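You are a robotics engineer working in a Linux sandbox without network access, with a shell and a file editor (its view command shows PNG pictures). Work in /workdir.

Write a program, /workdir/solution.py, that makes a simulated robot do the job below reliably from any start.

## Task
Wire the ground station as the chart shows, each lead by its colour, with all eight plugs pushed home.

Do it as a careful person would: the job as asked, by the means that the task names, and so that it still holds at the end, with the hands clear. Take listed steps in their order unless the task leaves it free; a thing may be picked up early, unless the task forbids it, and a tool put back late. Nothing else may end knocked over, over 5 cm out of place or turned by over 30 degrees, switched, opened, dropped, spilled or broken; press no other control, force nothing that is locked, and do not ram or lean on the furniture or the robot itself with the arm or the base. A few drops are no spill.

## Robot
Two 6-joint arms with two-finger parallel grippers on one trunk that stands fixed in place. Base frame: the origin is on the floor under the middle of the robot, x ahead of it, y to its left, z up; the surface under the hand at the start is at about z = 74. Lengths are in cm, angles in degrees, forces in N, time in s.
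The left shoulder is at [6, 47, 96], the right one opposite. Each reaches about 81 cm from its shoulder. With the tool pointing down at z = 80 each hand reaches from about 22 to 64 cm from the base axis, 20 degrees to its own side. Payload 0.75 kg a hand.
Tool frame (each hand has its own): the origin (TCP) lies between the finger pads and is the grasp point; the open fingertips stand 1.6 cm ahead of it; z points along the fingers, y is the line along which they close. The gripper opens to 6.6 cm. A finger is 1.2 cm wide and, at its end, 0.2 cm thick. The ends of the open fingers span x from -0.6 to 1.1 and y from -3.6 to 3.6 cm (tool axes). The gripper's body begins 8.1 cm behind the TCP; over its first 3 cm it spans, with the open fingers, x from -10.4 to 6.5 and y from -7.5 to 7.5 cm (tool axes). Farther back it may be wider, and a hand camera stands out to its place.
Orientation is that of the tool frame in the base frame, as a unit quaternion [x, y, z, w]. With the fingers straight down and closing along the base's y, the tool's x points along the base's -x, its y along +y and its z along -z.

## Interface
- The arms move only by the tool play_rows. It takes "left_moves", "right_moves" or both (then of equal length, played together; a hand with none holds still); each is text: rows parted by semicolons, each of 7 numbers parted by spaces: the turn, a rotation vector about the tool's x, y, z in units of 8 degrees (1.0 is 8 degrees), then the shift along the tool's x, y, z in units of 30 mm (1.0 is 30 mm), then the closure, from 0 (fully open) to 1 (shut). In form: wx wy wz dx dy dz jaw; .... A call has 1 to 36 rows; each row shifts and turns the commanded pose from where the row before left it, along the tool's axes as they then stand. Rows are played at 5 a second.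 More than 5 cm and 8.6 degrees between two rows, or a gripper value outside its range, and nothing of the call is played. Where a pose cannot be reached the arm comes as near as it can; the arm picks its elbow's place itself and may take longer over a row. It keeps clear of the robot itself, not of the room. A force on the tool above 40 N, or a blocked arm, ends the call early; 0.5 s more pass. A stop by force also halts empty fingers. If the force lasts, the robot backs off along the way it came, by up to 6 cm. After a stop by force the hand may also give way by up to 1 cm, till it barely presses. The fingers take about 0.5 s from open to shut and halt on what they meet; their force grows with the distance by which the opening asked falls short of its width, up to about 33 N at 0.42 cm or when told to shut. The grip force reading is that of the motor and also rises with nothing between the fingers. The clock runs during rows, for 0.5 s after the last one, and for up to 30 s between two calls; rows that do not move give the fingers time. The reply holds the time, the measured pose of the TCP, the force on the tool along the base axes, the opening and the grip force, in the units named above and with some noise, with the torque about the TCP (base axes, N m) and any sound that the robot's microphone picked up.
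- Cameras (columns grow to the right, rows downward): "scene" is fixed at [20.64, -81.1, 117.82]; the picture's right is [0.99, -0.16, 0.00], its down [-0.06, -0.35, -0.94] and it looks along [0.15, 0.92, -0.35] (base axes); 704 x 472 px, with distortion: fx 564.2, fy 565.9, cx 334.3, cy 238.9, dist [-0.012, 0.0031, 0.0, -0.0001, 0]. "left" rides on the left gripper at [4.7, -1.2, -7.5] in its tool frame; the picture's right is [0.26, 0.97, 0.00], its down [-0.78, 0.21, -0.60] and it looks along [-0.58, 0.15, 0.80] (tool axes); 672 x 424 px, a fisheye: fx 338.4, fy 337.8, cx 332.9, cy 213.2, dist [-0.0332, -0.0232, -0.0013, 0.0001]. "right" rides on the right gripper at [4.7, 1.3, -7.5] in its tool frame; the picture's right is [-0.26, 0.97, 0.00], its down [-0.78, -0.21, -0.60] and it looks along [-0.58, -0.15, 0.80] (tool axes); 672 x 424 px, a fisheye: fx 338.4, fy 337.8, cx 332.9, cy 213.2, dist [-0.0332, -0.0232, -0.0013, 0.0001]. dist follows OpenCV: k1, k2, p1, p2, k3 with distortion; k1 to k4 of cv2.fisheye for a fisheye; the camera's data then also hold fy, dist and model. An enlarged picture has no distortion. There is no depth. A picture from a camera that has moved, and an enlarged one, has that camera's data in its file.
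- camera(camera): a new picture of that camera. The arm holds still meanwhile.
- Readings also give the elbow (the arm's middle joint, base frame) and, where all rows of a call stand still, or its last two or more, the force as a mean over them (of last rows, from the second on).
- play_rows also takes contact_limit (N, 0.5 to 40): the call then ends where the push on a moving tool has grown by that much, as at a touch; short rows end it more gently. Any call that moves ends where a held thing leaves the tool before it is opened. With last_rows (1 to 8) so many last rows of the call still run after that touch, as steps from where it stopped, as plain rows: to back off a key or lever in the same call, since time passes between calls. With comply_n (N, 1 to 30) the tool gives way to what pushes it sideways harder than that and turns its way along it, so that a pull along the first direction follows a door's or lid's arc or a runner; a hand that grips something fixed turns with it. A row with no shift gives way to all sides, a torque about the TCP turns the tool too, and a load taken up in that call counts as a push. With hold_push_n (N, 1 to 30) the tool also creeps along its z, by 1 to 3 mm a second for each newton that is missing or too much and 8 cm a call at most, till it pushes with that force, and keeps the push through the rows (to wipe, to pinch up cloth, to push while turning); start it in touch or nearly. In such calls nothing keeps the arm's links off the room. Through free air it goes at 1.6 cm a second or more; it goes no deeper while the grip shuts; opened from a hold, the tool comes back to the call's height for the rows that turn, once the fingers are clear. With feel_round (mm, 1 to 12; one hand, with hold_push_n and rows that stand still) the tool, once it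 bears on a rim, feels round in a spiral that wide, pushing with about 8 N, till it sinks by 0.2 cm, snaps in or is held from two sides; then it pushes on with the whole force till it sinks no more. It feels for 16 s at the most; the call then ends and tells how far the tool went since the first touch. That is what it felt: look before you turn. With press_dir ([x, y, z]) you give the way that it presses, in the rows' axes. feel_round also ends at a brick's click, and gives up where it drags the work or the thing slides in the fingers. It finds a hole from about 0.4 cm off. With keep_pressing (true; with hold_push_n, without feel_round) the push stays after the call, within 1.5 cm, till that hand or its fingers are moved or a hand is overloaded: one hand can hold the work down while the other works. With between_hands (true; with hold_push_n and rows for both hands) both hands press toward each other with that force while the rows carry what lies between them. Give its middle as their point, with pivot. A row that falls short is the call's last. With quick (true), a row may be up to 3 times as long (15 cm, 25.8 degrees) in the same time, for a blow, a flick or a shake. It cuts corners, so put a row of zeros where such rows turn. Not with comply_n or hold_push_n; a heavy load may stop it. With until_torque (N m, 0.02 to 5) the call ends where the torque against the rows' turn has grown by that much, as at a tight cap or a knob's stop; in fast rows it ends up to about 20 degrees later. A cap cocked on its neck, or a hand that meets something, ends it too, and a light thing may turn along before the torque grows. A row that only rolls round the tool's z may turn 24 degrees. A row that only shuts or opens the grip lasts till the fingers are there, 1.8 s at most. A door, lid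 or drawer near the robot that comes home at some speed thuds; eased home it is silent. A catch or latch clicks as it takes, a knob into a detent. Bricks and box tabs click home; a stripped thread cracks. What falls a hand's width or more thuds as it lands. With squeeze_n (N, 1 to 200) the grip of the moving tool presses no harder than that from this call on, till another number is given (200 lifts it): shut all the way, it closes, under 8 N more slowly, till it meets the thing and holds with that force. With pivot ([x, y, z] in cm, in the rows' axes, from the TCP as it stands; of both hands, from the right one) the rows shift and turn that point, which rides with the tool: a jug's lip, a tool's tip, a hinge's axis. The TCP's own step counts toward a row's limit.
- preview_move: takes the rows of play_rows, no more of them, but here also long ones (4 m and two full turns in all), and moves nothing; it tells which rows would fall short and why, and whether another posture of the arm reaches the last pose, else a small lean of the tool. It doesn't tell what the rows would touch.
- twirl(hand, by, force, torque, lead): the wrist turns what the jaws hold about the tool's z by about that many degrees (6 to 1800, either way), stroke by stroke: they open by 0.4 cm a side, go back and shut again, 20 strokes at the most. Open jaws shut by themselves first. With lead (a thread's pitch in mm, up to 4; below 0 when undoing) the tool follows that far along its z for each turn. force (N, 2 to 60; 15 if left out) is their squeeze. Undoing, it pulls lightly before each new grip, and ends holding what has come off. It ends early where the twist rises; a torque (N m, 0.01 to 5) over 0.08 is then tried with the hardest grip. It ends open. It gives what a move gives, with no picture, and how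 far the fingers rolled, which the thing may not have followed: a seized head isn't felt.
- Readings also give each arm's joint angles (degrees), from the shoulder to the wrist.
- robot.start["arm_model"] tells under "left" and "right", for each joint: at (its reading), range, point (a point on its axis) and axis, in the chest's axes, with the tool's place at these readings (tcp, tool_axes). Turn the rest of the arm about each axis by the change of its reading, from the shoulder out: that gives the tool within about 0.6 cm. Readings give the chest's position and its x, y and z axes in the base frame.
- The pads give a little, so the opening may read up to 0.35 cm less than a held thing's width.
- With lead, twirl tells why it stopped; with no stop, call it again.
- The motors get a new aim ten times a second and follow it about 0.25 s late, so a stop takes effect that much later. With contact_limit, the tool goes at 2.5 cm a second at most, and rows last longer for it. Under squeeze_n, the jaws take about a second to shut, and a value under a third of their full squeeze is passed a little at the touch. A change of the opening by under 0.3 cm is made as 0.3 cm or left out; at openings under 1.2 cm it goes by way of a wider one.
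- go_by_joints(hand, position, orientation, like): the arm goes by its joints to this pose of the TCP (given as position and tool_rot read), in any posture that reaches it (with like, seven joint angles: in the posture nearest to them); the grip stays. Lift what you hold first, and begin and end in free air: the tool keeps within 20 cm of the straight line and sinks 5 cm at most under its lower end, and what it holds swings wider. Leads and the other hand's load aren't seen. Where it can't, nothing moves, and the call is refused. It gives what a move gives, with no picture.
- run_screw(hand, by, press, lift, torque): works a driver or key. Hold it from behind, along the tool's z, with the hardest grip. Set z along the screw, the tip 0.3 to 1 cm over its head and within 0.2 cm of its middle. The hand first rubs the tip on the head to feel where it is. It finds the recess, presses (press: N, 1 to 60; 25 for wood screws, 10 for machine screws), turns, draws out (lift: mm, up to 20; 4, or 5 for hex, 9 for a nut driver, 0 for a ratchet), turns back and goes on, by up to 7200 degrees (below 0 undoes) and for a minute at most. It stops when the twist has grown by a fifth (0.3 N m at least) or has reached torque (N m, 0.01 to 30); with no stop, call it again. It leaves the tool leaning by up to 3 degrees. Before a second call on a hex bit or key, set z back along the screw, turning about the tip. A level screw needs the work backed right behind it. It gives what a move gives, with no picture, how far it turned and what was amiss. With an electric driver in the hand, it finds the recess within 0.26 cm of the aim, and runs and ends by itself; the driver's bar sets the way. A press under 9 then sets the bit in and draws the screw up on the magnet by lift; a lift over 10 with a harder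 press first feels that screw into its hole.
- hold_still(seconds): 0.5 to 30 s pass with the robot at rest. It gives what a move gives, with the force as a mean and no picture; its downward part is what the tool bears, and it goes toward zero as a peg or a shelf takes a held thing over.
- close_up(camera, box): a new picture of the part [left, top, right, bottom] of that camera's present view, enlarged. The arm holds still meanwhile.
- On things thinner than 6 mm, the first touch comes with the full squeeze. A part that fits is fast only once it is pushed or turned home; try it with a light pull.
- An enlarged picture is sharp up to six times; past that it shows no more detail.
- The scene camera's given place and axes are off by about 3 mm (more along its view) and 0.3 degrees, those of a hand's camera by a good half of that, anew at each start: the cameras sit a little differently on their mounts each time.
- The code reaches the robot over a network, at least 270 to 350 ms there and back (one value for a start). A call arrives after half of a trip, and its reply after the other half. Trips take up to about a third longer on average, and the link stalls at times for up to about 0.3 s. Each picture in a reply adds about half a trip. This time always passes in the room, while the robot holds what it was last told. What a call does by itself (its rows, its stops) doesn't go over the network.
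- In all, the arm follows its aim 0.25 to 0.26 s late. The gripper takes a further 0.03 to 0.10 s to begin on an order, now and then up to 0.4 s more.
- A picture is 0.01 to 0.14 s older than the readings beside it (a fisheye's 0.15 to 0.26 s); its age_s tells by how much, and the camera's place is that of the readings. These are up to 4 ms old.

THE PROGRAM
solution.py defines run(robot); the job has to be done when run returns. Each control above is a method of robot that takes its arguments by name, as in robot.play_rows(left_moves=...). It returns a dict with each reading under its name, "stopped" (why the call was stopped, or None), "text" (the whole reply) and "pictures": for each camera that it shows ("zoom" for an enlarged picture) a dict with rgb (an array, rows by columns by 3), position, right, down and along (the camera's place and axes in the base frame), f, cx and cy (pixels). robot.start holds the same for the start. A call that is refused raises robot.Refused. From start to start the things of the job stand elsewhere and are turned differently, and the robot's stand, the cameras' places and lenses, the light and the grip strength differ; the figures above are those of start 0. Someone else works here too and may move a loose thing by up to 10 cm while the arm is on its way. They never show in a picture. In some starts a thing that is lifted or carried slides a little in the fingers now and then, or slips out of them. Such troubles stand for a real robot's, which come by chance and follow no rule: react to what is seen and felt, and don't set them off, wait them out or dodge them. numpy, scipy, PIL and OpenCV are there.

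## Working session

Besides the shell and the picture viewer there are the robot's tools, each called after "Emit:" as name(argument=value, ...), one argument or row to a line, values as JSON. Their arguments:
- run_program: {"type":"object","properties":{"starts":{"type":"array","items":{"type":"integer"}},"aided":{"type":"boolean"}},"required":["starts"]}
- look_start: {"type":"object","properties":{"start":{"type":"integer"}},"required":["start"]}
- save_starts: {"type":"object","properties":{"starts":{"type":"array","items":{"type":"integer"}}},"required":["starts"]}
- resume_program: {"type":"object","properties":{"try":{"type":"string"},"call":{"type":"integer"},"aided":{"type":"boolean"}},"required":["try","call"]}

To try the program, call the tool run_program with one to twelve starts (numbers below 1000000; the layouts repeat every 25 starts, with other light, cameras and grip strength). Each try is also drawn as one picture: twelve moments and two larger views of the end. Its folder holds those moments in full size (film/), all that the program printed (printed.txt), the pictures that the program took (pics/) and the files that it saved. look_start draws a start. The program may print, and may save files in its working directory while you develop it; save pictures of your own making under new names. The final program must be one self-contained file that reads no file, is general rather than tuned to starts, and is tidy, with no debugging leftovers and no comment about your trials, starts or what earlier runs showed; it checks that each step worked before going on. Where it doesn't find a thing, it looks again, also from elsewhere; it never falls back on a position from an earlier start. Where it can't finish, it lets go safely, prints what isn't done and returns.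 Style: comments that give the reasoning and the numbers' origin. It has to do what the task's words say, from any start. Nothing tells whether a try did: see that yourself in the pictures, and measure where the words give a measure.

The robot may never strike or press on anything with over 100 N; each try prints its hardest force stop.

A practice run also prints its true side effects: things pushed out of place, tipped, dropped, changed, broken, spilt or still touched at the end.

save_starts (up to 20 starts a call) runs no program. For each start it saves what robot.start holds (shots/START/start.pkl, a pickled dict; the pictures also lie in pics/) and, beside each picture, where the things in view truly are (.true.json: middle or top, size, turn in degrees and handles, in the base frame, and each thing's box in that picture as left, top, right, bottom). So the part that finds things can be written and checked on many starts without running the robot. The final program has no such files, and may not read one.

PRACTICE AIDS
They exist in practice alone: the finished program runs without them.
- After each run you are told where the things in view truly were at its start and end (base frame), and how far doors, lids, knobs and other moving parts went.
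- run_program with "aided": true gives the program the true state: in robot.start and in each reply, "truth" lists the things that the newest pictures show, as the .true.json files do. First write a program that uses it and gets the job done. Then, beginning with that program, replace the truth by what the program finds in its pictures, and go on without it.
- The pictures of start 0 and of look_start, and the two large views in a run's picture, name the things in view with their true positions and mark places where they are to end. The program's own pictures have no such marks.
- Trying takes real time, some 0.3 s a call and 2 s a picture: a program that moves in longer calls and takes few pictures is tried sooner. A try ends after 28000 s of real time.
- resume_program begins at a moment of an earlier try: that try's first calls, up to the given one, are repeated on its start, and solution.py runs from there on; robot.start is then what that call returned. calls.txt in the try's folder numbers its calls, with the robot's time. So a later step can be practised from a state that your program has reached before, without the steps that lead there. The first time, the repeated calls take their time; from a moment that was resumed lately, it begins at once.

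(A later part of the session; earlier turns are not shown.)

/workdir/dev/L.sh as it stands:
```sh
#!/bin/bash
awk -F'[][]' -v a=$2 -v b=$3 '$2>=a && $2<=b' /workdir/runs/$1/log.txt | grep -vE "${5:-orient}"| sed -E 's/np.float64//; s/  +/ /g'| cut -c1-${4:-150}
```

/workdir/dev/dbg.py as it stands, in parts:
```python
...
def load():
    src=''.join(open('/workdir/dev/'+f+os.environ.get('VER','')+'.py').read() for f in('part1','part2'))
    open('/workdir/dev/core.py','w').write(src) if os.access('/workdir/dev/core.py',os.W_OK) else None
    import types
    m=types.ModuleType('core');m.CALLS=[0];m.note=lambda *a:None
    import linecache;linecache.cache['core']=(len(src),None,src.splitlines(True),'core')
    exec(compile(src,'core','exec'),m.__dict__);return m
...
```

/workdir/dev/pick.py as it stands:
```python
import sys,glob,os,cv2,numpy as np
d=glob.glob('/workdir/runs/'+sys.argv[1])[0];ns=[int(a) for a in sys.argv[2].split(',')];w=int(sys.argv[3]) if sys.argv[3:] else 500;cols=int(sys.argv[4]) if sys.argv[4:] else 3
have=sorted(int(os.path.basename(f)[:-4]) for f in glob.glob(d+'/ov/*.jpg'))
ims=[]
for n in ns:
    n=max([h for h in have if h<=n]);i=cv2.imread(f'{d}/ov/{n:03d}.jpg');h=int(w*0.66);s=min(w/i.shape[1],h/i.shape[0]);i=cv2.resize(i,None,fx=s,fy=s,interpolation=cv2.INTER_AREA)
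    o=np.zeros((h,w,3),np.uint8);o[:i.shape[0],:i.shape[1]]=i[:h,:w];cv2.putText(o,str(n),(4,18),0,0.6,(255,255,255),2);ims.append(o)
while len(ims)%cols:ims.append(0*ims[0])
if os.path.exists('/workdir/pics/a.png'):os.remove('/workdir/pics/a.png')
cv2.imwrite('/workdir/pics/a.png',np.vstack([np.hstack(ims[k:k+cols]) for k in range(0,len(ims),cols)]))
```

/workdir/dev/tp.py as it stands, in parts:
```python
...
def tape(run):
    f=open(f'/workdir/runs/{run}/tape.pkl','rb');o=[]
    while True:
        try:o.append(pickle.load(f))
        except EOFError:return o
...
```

```bash
cd /workdir && dev/L.sh 020_start25 0 3 220 orient; dev/L.sh 020_start25 60 84 150 'orient|creep|plug \['; dev/L.sh 020_start25 114 114 220;dev/L.sh 020_start25 145 145 220;dev/L.sh 020_start25 160 160 220;dev/L.sh 020_start25 193 193 220; dev/L.sh 020_start25 290 300 200 'orient';  rm -f pics/a.png; python dev/pick.py 020_start25 3,147,162,195,292,298 448 3
```

```text
[0] station [50.58 -4.79 74.09] -0.0 (np.int64(277), (0.9892857142857143)) (np.int64(185), np.float64(0.9343434343434344))
[3] loose white(-13,-24,-21:0.99) white(-11,-17,-18:1.00) yellow(-4,-13,15:0.81) yellow(-5,-6,12:0.90) red(-8,1,21:0.98) red(-10,8,24:0.98) black(-5,22,3:0.91) black(-5,30,3:0.92)
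[3] order 42.7 black 22 ('POWER OUT A', (0.0)) [0 0 0 0 0 0 0 0] [0. 0. 0. 0. 0. 0. 0. 0.]
[3] ===== black [-4.9 22.3] left 25 POWER OUT A
[60] push 4 [ 0.36 0.09 -0.07] [-11.1 7.2 1.7] [ 0.1 0.2 -0.2] [0. 0. 0.]
[61] push 6 [ 0.43 0.11 -0.06] [-6.6 1.2 0.6] [ 0.1 0.1 -0.2] [0. 0. 0.]
[62] push 8 [ 0.51 0.09 -0.09] [-7.7 -0.8 1.1] [ 0. -0. -0.5] [0. 0. 0.]
[63] push 10 [ 0.64 0.09 -0.11] [-18.1 6.3 0. ] [ 0.2 -0.2 -0.2] [0. 0. 0.]
[64] push 12 [ 0.68 0.09 -0.11] [-20.1 7.4 1.5] [-0.1 0.2 0. ] [-0. 0.2 0.1]
[65] push 14 [ 0.71 0.09 -0.09] [-21.5 6.8 2.6] [-0.1 0.2 0.1] [0.3 0.2 0.6]
[66] push 16 [ 0.74 0.09 -0.09] [-24.5 7.7 1.8] [-0.1 0.1 0.1] [0.1 0.6 0.8]
[67] push 18 [ 0.81 0.12 -0.08] [-27.1 8.2 1.7] [-0. -0.1 0.3] [0.1 0.6 0.8]
[68] push 20 [ 0.84 0.12 -0.07] [-23.1 1.3 3.9] [ 0.3 -0.1 -0.1] [ 2.6 -2.2 2.1]
[69] push 22 [ 0.9 0.12 -0.04] [-28.7 6.3 2.8] [ 0.3 -0.1 -0.1] [ 3.3 -2.5 2.8]
[70] push 24 [ 0.99 0.08 -0.01] [-28.2 0.9 2.8] [ 0.1 -0.2 -0.3] [ 3.3 -2.5 2.8]
[71] TEXT stopped in row 4 (left hand): the force on the tool passed its limit at 40 N (the readings are from after the stop); the commanded pose is n
[77] gap POWER OUT B 0.5 1.0
[80] gap POWER OUT B 0.52 0.99
[80] ===== red POWER OUT B left 25 POWER OUT B
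[114] loose white(-13,-23,-21:1.05) white(-11,-17,-21:1.20) yellow(-4,-13,12:0.76) yellow(-5,-6,12:0.75) red(-7,2,-30:0.97) black(-5,30,0:0.69)
[114] order 35.5 red 2 ('RECEIVER DC IN', (0.0)) [0. 0. 0. 0. 0. 0.] [0. 0. 0. 0. 0. 0.]
[114] ===== red [-7. 2.] left 25 RECEIVER DC IN
[145] plug [(106, 106), (17, 17), (0, 16)] [-0.02 -0.04 0.07 -0.39 0.95 0.28]
[145] gap RECEIVER DC IN 0.02 1.0
[145] order 34.9 yellow -13 ('RECORDER AV IN', (0.0)) [0. 0. 0. 0. 0.] [0. 1. 0. 0. 0.]
[145] relay 21.7
[145] ===== yellow [ -3.9 -12.8] right 25 [-11. -3.]
[160] loose white(-13,-24,-21:1.20) white(-12,-18,-24:1.00) yellow(-7,-6,6:0.91) yellow(-9,-2,39:0.93) black(-5,30,3:0.98)
[160] order 18.9 yellow -6 ('RECEIVER AV OUT', (1.7)) [0. 0. 0. 0. 0.] [0. 0. 0. 0. 0.]
[160] ===== yellow [-6.8 -6.4] right 25 RECEIVER AV OUT
[193] loose white(-13,-24,-21:1.19) white(-12,-18,-24:1.19) yellow(-5,4,-24:0.83) black(-5,30,3:1.13)
[193] order 45.2 black 30 ('MONITOR DC IN', (11.1)) [0. 0. 1. 0.] [0. 0. 1. 0.]
[193] ===== black [-5. 29.6] left 25 MONITOR DC IN
[290] plug [(107, 108), (17, 17), (0, 22)] [ 0.02 -0.02 -0.01 -0.09 -0.19 0.37]
[290] gap RECORDER AV OUT -0.02 0.99
[290] order 32.3 yellow 6 ('RECORDER AV IN', (36.0)) [1.] [0]
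[290] relay 64.3
[290] ===== yellow [-4.9 5.8] right 25 RECORDER AV IN
[292] loose yellow(-4,6,165:0.98)
[292] FAILED the plug is not where it was seen
[292] order 32.3 yellow 6 None [1.] [0]
[292] relay 84.1
[292] ===== yellow [-4.4 5.7] left -25 [-13. 25.5]
[295] loose yellow(-5,6,3:1.20)
[295] FAILED the plug is not where it was seen
[295] order 32.3 yellow 6 ('RECORDER AV IN', (41.4)) [1.] [0]
[295] relay 69.4
[295] ===== yellow [-4.8 5.7] right 35 RECORDER AV IN
[298] loose yellow(-5,6,27:0.84)
[298] FAILED a seated plug leaves the fingers no room
```

View /workdir/pics/a.png

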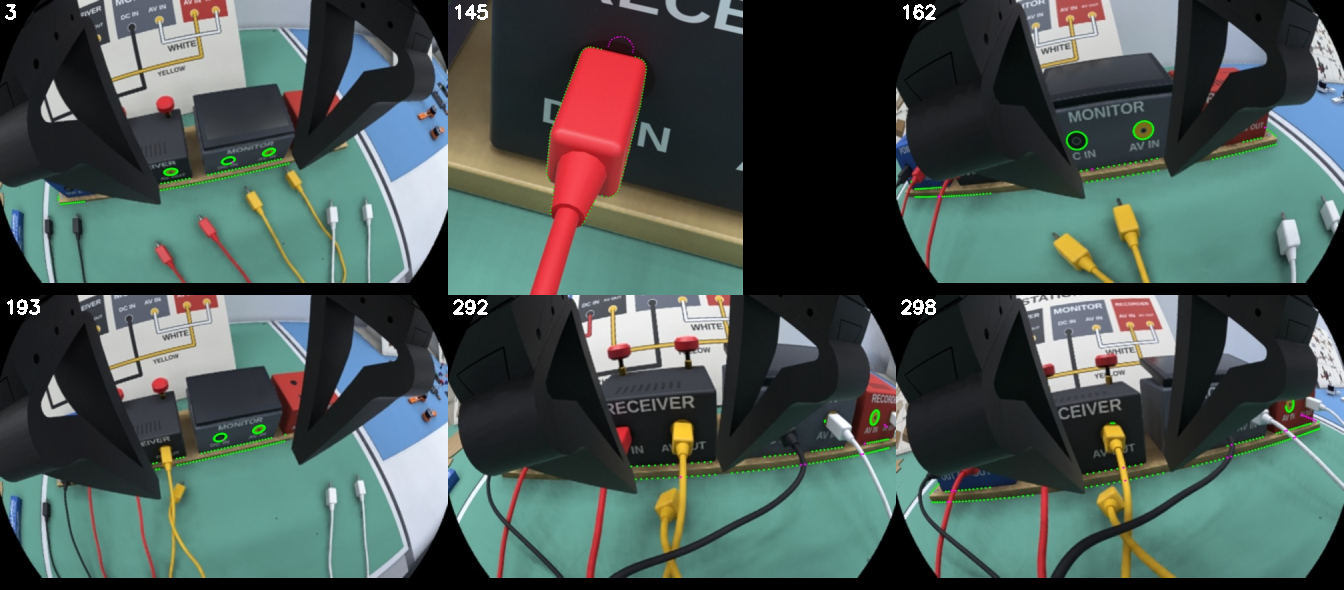

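```bash
cd /workdir && dev/L.sh 020_start26 9 9 220 orient; dev/L.sh 020_start26 63 77 150 'loose|order'; dev/L.sh 020_start26 210 210 200 'orient|plug |gap';dev/L.sh 020_start26 243 243 200 'orient|plug |gap'; dev/L.sh 020_start26 274 290 200 'orient';  rm -f pics/a.png; python dev/pick.py 020_start26 9,73,74,274,280,282 448 3
```

```text
[9] loose white(-4,-26,27:0.97) white(-8,-19,24:1.00) yellow(-8,-10,-15:0.92) yellow(-6,-4,-15:0.95) red(-9,2,-24:1.12) red(-6,8,-24:1.14) black(-8,14,-12:1.04) black(-6,21,-12:0.85)
[9] order 32.7 red 2 ('RECEIVER DC IN', (0.0)) [0 0 0 0 0 0 0 0] [0. 0. 0. 0. 0. 1. 0. 0.]
[9] relay 17.5
[9] ===== red [-5.7 7.6] left 25 [-17. 21.]
[63] orient ok [138. 1. 71. 0.95] [ 0.02 0.05 0.03 -0.03 -0.05 -0.09] 1.3 sd [0.06 0.06 0.05 0.11 0.17 0.07]
[63] ===== yellow [ -8.2 -10.1] right 35 RECEIVER AV OUT
[66] orient BAD [ 6. 0.09 19. 0.45] [ 0.23 0.5 0.17 0.05 -0.83 -0.1 ] 3.9 sd [0.21 0.13 0.15 0.38 0.41 0.44]
[68] plug [(89, 108), (14, 14), (12, 13)] [-0.4 0.04 0.14 -0.26 -3.48 0.6 ]
[69] down [-4.3 -7.7 4.2] [ 0.08 -0.01 0.1 ]
[70] width 1.28
[73] orient BAD [46. 0.32 86. 0.91] [-0.42 0.42 0.19 -0.51 -0.22 0.48] 9.5 sd [0.04 0.14 0.06 0.13 0.39 0.2 ]
[74] plug [(75, 107), (18, 18), (15, 20)] [ -0.08 -0.23 -0.21 0.04 -10.57 -0.01]
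[74] mouth BAD [(0, 26), (0, 24), (5, 24)] [ 0.13 -0.16 -0.05 -0.14 0.05 -0.15] 0.4
[76] plug [(78, 107), (18, 18), (8, 20)] [-0.01 0. 0.01 0.25 -0.11 0.07]
[76] mouth BAD [(4, 36), (0, 24), (0, 24)] [-0.01 -0.18 -0.16 -0.13 0.09 -0.02] 0.7
[76] FAILED the socket is not where it should be
[210] order 5.2 black 22 ('POWER OUT A', (0.5)) [0. 0. 0.] [0. 1. 0.]
[210] relay 8.5
[210] ===== black [-6.5 22.4] left 15 POWER OUT A
[243] loose black(-8,16,-12:0.91) red(-16,21,48:1.18)
[243] order 4.4 black 16 ('MONITOR DC IN', (3.5)) [0. 1.] [0. 0.]
[243] ===== black [-8.4 15.6] left 25 MONITOR DC IN
[274] plug [(83, 106), (18, 18), (2, 18)] [-0.01 -0. 0.01 -0.02 0.08 -0.67]
[274] gap MONITOR DC IN 0.01 0.81
[274] order 0.3 red 21 ('POWER OUT B', (0.0)) [0.] [0]
[274] ===== red [-15.7 20.9] left 25 POWER OUT B
[276] loose 
[276] FAILED the plug is not where it was seen
[278] loose red(-14,13,57:0.99)
[278] order 20.8 red 13 ('POWER OUT B', (2.5)) [0.9] [0]
[278] ===== red [-13.9 13. ] left 15 POWER OUT B
[280] loose red(-14,13,57:1.20)
[282] plug [(76, 105), (19, 20), (5, 18)] [ 0.22 0. -0.27 0.65 2.47 -0.55]
[282] SNAG POWER OUT A 0.0 0.93
[283] down [ 0.2 -1.1 5.3] [ 0.05 -0.04 0.05]
[284] width 1.33
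[284] DRAG [-17. 16.5]
[287] TEXT heard: pop
[290] FAILED the plug had to be drawn clear first
```

View /workdir/pics/a.png

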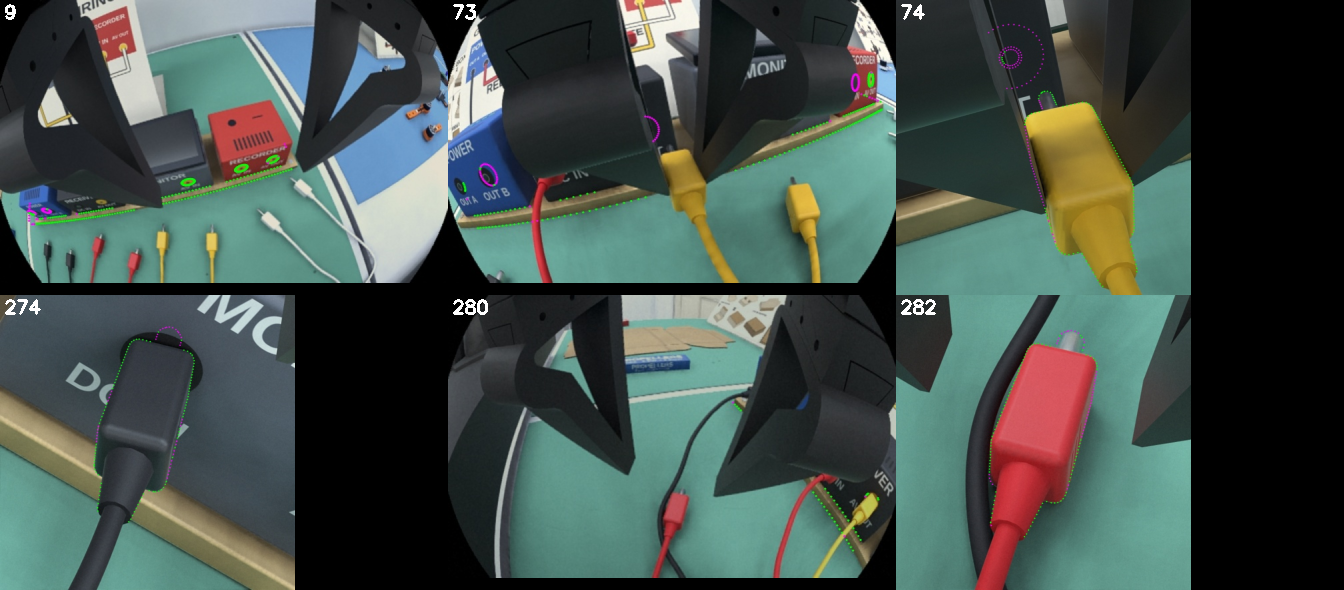

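```bash
cd /workdir && grep -E "orient|mouth|=====" runs/020_start26/log.txt | head -34 | sed -E 's/  +/ /g' | cut -c1-150; rm -f pics/a.png; python - <<'E'
import cv2,numpy as np,glob
ims=[cv2.imread(sorted(glob.glob(f'/workdir/runs/020_start{s}/film/*.png'))[-1]) for s in (25,26,45,46)]
print(ims[0].shape)
ims=[cv2.resize(i[200:460,170:560],None,fx=1.7,fy=1.7,interpolation=cv2.INTER_CUBIC) for i in ims]
cv2.imwrite('/workdir/pics/a.png',np.vstack([np.hstack(ims[:2]),np.hstack(ims[2:])]))
E
```

```text
[5] orient ok [117. 0.98 52. 0.88] [-0.22 0.92 -0.1 -0.75 -1.47 -1.43] 2.0 sd [0.2 0.46 0.17 1.05 0.47 0.55]
[7] orient BAD [135. 0.97 56. 1. ] [ 0.38 1.43 0.11 -2.25 -0.96 -1.41] 25.3 sd [0.14 0.25 0.14 0.39 0.35 0.3 ]
[9] orient ok [131. 0.66 93. 0.88] [-0.48 0.21 -0.19 -0.95 0.43 0.17] 12.5 sd [0.15 0.16 0.12 0.36 0.36 0.15]
[9] ===== red [-5.7 7.6] left 25 [-17. 21.]
[12] orient ok [160. 1. 68. 0.96] [ 0.04 2.39 0.07 0.88 -0.02 -3. ] 5.9 sd [0.23 0.38 0.25 0.48 0.58 0.48]
[14] orient ok [80. 1. 46. 0.85] [-0.34 0.15 0.18 -0.59 0.52 -0.9 ] 2.6 sd [0.07 0.11 0.07 0.27 0.39 0.41]
[26] orient ok [87. 1. 47. 1.] [ 0.08 0.26 -0.04 -0.05 -0.27 -0.1 ] 4.5 sd [0.13 0.18 0.11 0.33 0.32 0.27]
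[26] ===== red [-9.1 2. ] left 25 RECEIVER DC IN
[28] orient ok [120. 1. 58. 0.97] [-0.31 0.07 -0.05 -0.1 0.24 -0.35] 9.1 sd [0.04 0.08 0.06 0.13 0.28 0.22]
[35] orient ok [35. 1. 62. 0.91] [ 0.01 0.06 -0.01 -0.02 0.1 0.08] 0.9 sd [0.05 0.07 0.04 0.13 0.26 0.18]
[36] mouth ok [(40, 40)] [ 0. -0.02 0.01 -0. 0.01 0.01] 0.1
[38] mouth ok [(38, 38)] [ 0.03 0.04 0.01 0. -0.01 0.03] 0.9
[56] orient ok [184. 1. 74. 0.92] [ 0.05 -0.05 -0.01 -0.21 0.05 -0.22] 3.9 sd [0.03 0.03 0.02 0.09 0.19 0.08]
[59] orient ok [80. 1. 41. 1.] [-0.02 0.04 -0.05 0.11 0.02 0.02] 0.8 sd [0.08 0.07 0.08 0.15 0.19 0.13]
[61] orient ok [140. 1. 51. 1.] [-0.1 -0.01 -0.01 -0. 0.05 0.01] 1.9 sd [0.08 0.08 0.08 0.13 0.18 0.12]
[63] orient ok [138. 1. 71. 0.95] [ 0.02 0.05 0.03 -0.03 -0.05 -0.09] 1.3 sd [0.06 0.06 0.05 0.11 0.17 0.07]
[63] ===== yellow [ -8.2 -10.1] right 35 RECEIVER AV OUT
[66] orient BAD [ 6. 0.09 19. 0.45] [ 0.23 0.5 0.17 0.05 -0.83 -0.1 ] 3.9 sd [0.21 0.13 0.15 0.38 0.41 0.44]
[73] orient BAD [46. 0.32 86. 0.91] [-0.42 0.42 0.19 -0.51 -0.22 0.48] 9.5 sd [0.04 0.14 0.06 0.13 0.39 0.2 ]
[74] mouth BAD [(0, 26), (0, 24), (5, 24)] [ 0.13 -0.16 -0.05 -0.14 0.05 -0.15] 0.4
[76] mouth BAD [(4, 36), (0, 24), (0, 24)] [-0.01 -0.18 -0.16 -0.13 0.09 -0.02] 0.7
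[84] orient ok [120. 1. 46. 1.] [ 0.01 0.16 0.13 -0.39 -0.7 -0.18] 0.6 sd [0.19 0.31 0.15 0.61 0.44 0.41]
[84] ===== white [ -7.8 -19.2] right 15 MONITOR AV IN
[86] orient ok [80. 1. 18. 0.95] [-0.41 1.03 -0.27 -0.88 0.84 0.94] 12.0 sd [0.09 0.1 0.07 0.37 0.38 0.44]
[93] orient ok [62. 0.94 33. 0.97] [ 0.13 0.18 -0.05 -0.63 0.13 -0.65] 3.9 sd [0.05 0.04 0.04 0.17 0.29 0.21]
[94] mouth ok [(22, 28), (15, 24), (16, 24)] [ 0.01 0.02 0.03 0.01 -0.04 -0.01] 0.3
[96] mouth ok [(31, 37), (24, 24), (24, 24)] [-0.01 -0.01 0. -0.02 -0.02 -0.03] 0.1
[113] orient ok [154. 0.98 77. 0.94] [-0.08 0.01 0.02 -0.26 0.13 -0.28] 4.0 sd [0.03 0.03 0.02 0.11 0.2 0.08]
[116] orient ok [95. 0.87 63. 0.95] [ 0.04 0. 0.03 -0.05 -0.07 -0.09] 0.5 sd [0.08 0.06 0.08 0.12 0.2 0.09]
[116] ===== white [ -4.1 -24.6] right 25 RECORDER AV OUT
[118] orient BAD [ 9. 1. 45. 1.] [-0.07 0.01 0.02 0.03 0.07 0.05] 0.6 sd [0.05 0.04 0.05 0.13 0.19 0.14]
[125] orient ok [28. 0.9 31. 1. ] [-0.04 -0.02 -0.01 -0.08 0.05 0.04] 0.3 sd [0.06 0.03 0.04 0.14 0.21 0.15]
[126] mouth ok [(26, 34), (24, 24), (24, 24)] [ 0. 0.01 0.01 0.02 -0.03 0.01] 0.1
[128] mouth ok [(27, 36), (24, 24), (24, 24)] [ 0.02 0.06 0.05 0.07 -0.07 0.04] 1.8
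(400, 640, 3)
```

View /workdir/pics/a.png

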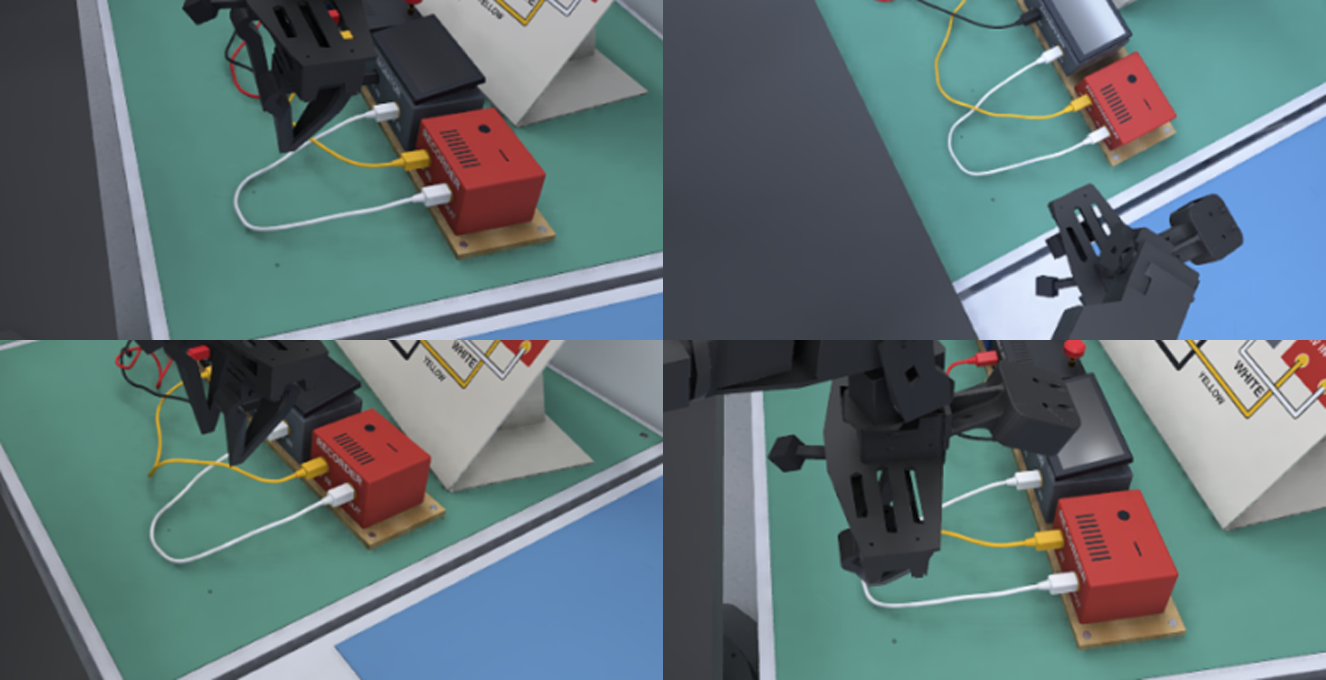

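```bash
cd /workdir && dev/L.sh 020_start25 458 473 150 'order|orient'; dev/L.sh 020_start26 458 474 150 'order|orient'; dev/L.sh 020_start26 675 682 150 'order|orient'; rm -f pics/a.png; python dev/pick.py 020_start25 458,460,462 448 3; mv pics/a.png pics/b.png;  python dev/pick.py 020_start26 458,460,462,675,678,680 448 3; python -c "
import cv2,numpy as np
a,b=cv2.imread('/workdir/pics/a.png'),cv2.imread('/workdir/pics/b.png');cv2.imwrite('/workdir/pics/a.png',np.vstack([b,a]))"
```

```text
[458] plug [(108, 109), (17, 17), (1, 23)] [ 0.02 0.04 0.03 0.04 -0.47 0.56]
[458] gap RECEIVER AV OUT -0.02 0.99
[458] ===== black [-18.1 -12.3] right 25 MONITOR DC IN
[460] loose black(-18,-12,-132:1.16)
[462] plug [(28, 104), (6, 15), (0, 16)] [ 0.26 0.09 -0.03 -2.68 1.79 2.62]
[463] down [1.5 1.1 2.8] [ 0.76 0.21 -6.52]
[464] width 0.0
[464] FAILED the fingers missed the plug
[467] ===== black [-17.8 -12.2] right 15 MONITOR DC IN
[469] loose black(-18,-12,-132:1.01)
[471] plug [(21, 104), (11, 17), (2, 21)] [ 0.31 0.09 -0.02 -4.59 1.57 2.61]
[472] down [4.6 6.1 0.4] [ 0.89 -0.19 -9.34]
[473] width 0.0
[473] FAILED the fingers missed the plug
[458] loose black(-25,-4,-102:0.90) yellow(-18,0,60:0.77) red(-16,18,27:1.10)
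[458] ===== black [-24.6 -4.2] right 15 MONITOR DC IN
[460] loose black(-25,-4,-105:1.15) yellow(-18,0,60:0.69) red(-16,18,27:0.69)
[462] plug [(35, 104), (11, 20), (1, 22)] [ 0.07 0.15 -0.03 -2.28 0.13 2.48]
[463] down [0.5 1.3 2. ] [-0.01 -0.01 -2.23]
[464] width 0.0
[464] FAILED the fingers missed the plug
[467] ===== black [-24.7 -3.6] left 15 MONITOR DC IN
[470] loose black(-25,-4,-105:1.00) yellow(-18,0,63:1.03) red(-16,18,27:0.69)
[472] plug [(43, 106), (18, 18), (14, 18)] [ 0.21 0.07 -0.3 3.07 5.11 2.53]
[473] down [-2.4 8.6 2.9] [ 0.95 -0.37 -4.94]
[474] width 0.0
[474] FAILED the fingers missed the plug
[675] loose black(-22,-5,-78:0.89)
[675] relay 23.1
[675] ===== black [-22.4 -4.9] right 35 MONITOR DC IN
[678] loose black(-22,-4,-81:1.15)
[680] plug [(43, 106), (2, 11), (4, 6)] [-0.2 0.19 -0.07 2.61 2.37 2.81]
[681] down [ 4.4 17.5 -2.7] [-0.03 0.02 -1.75]
[682] width 0.0
[682] FAILED the fingers missed the plug
```

View /workdir/pics/a.png

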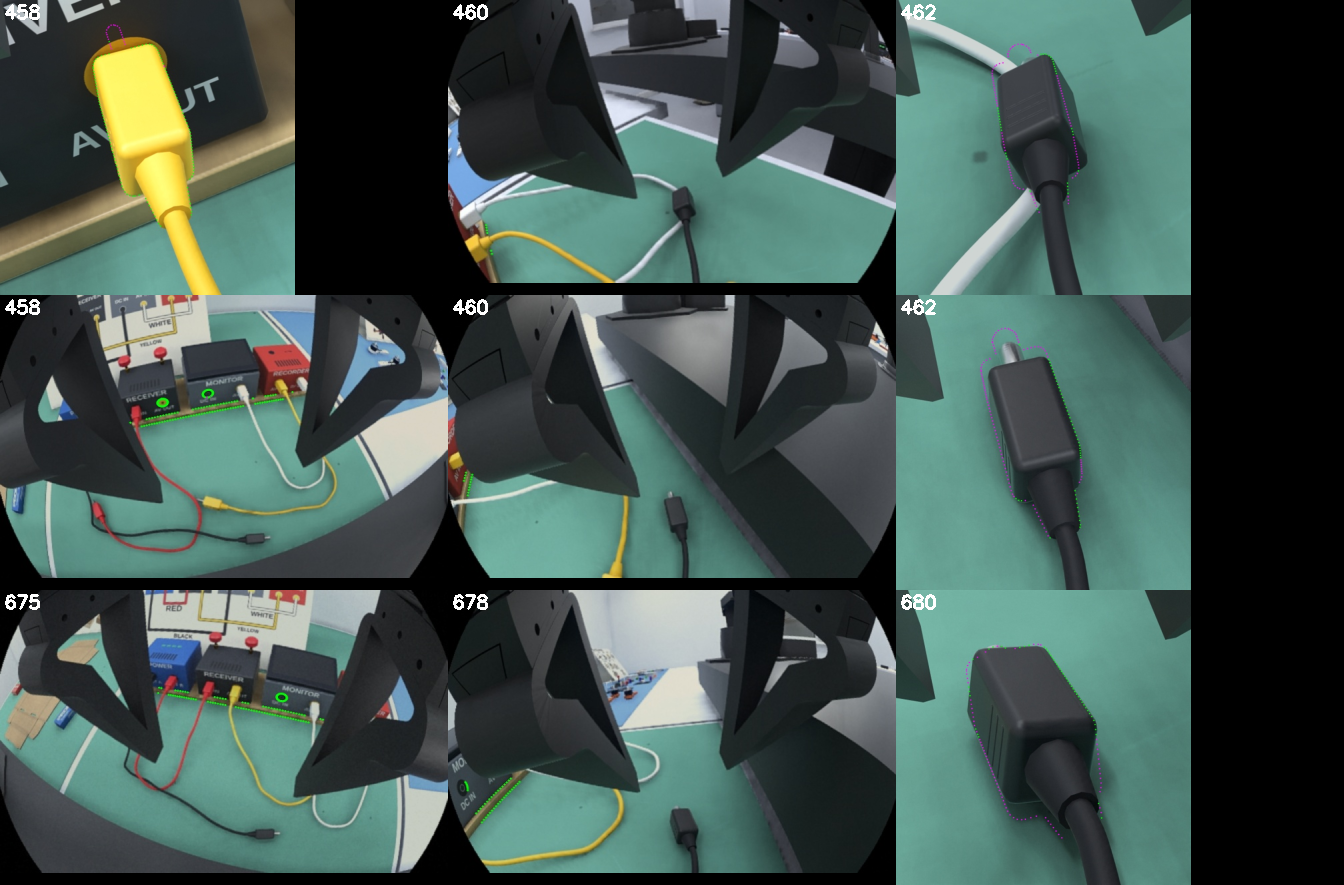

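```bash
cd /workdir && cat > dev/t_txt.py <<'E'
import sys,pickle,numpy as np
np.set_printoptions(precision=1,suppress=True,linewidth=200)
f=open(f'/workdir/runs/{sys.argv[1]}/tape.pkl','rb');st=pickle.load(f);want=eval(sys.argv[2]);n=0
if len(sys.argv)>3:print(np.array(st['arm_model']['right']['range']).T,np.array(st['arm_model']['left']['range']).T,sep='\n')
while n<max(want):
    r=pickle.load(f);n+=1
    if n in want:
        h=[k for k in r['call'][1] if k.endswith('moves')];h=h[0].split('_')[0] if h else 'right'
        print(n,h,np.array(r[h+'_position']),np.array(r[h+'_joint angles']),np.array(r[h+'_elbow']),[k for k in r if not k.startswith(('left','right','chest'))],[l for l in r['text'].splitlines() if not l.startswith(('left_','right_','chest','t:'))])
E
python dev/t_txt.py 020_start25 [459,461,463,472] r; python dev/t_txt.py 020_start26 [459,461,463,473,681]
```

```text
[[-175. -104.    0.    2. -175. -105. -175.]
 [ 175.   70.    0.  178.  175.  126.  175.]]
[[-175. -104.    0.    2. -175. -105. -175.]
 [ 175.   70.    0.  178.  175.  126.  175.]]
459 right [ 35.8 -13.7  82.6] [ 50.4  43.7   0.   71.1  -4.9  87.7 174.9] [ 22.  -27.7 113.6] ['stopped', 'text', 't', 'stops so far', 'pictures', 'call'] ['right hand out of reach, approached as far as the arm can: row 20 (row 20: joint 6 at its end (1 is at the shoulder); short by 0.8 cm and 5.0 degrees)', "right joints allow a turn about the tool's z of: [0.0, -350.0]", 'stops so far: 1, the hardest at 40 N']
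461 right [ 35.6 -14.   82.1] [ 50.1  43.6   0.   72.3  -4.4  86.8 175.1] [ 22.  -27.8 113.6] ['stopped', 'text', 't', 'stops so far', 'pictures', 'call'] ['right hand out of reach, approached as far as the arm can: row 3 (row 3: joint 6 at its end (1 is at the shoulder); short by 0.7 cm and 2.0 degrees)', "right joints allow a turn about the tool's z of: [0.0, -350.0]", 'stops so far: 1, the hardest at 40 N']
463 right [ 35.4 -14.5  81.4] [ 49.5  43.7   0.   73.9  -3.6  85.6 175.1] [ 22.2 -28.  113.6] ['stopped', 'text', 't', 'stops so far', 'pictures', 'call'] ['right hand out of reach, approached as far as the arm can: row 4 (row 4: joint 6 at its end (1 is at the shoulder); short by 0.6 cm and 1.0 degrees)', "right joints allow a turn about the tool's z of: [0.0, -350.0]", 'stops so far: 1, the hardest at 40 N']
472 right [ 35.3 -14.1  84.6] [ 49.1  37.2   0.   77.8  -1.6  82.6 175.2] [ 21.  -29.7 116.3] ['stopped', 'text', 't', 'stops so far', 'pictures', 'call'] ['right hand out of reach, approached as far as the arm can: row 6 (row 6: joint 6 at its end (1 is at the shoulder); short by 0.5 cm and 1.0 degrees)', "right joints allow a turn about the tool's z of: [0.0, -350.0]", 'stops so far: 1, the hardest at 40 N']
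459 right [22.3 -2.2 83.4] [ 72.3  44.7   0.   66.2  -5.6  85.7 174.6] [ 13.7 -22.9 113.1] ['stopped', 'text', 't', 'pictures', 'call'] ["right joints allow a turn about the tool's z of: [0.0, -350.0]"]
461 right [22.6 -2.4 81.6] [ 71.6  45.9   0.   67.6  -4.8  83.  175.1] [ 14.1 -22.6 112.6] ['stopped', 'text', 't', 'pictures', 'call'] ['right hand out of reach, approached as far as the arm can: row 5 (row 5: joint 6 at its end (1 is at the shoulder); short by 0.7 cm and 1.0 degrees)', "right joints allow a turn about the tool's z of: [0.0, -350.0]"]
463 right [22.3 -3.2 78.4] [ 71.7  47.4   0.   71.4  -5.   77.9 175.3] [ 14.2 -22.2 111.9] ['stopped', 'text', 't', 'pictures', 'call'] ["right hand out of reach, approached as far as the arm can: row 10 (row 10: the arm would meet the robot's body; short by 0.4 cm and 0.0 degrees)", "right joints allow a turn about the tool's z of: [0.0, -10.0]"]
473 left [21.1 -1.8 80.4] [ 69.6  36.3   0.   87.9  11.5  45.9 -44.8] [ 13.9  25.9 116.7] ['stopped', 'text', 't', 'pictures', 'call'] ["left hand out of reach, approached as far as the arm can: row 4 (row 4: the arm would meet the robot's body; short by 0.5 cm and 0.0 degrees)", "left joints allow a turn about the tool's z of: [0.0, -10.0]"]
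681 right [23.8 -2.9 78. ] [ 75.6  63.3   0.   46.9 -18.9 102.6 156.7] [ 13.3 -18.4 104.1] ['stopped', 'text', 't', 'pictures', 'call'] ["right hand out of reach, approached as far as the arm can: row 5 (row 5: the arm would meet the robot's body; short by 0.4 cm and 1.0 degrees)", "right joints allow a turn about the tool's z of: [0.0, -50.0]"]
```

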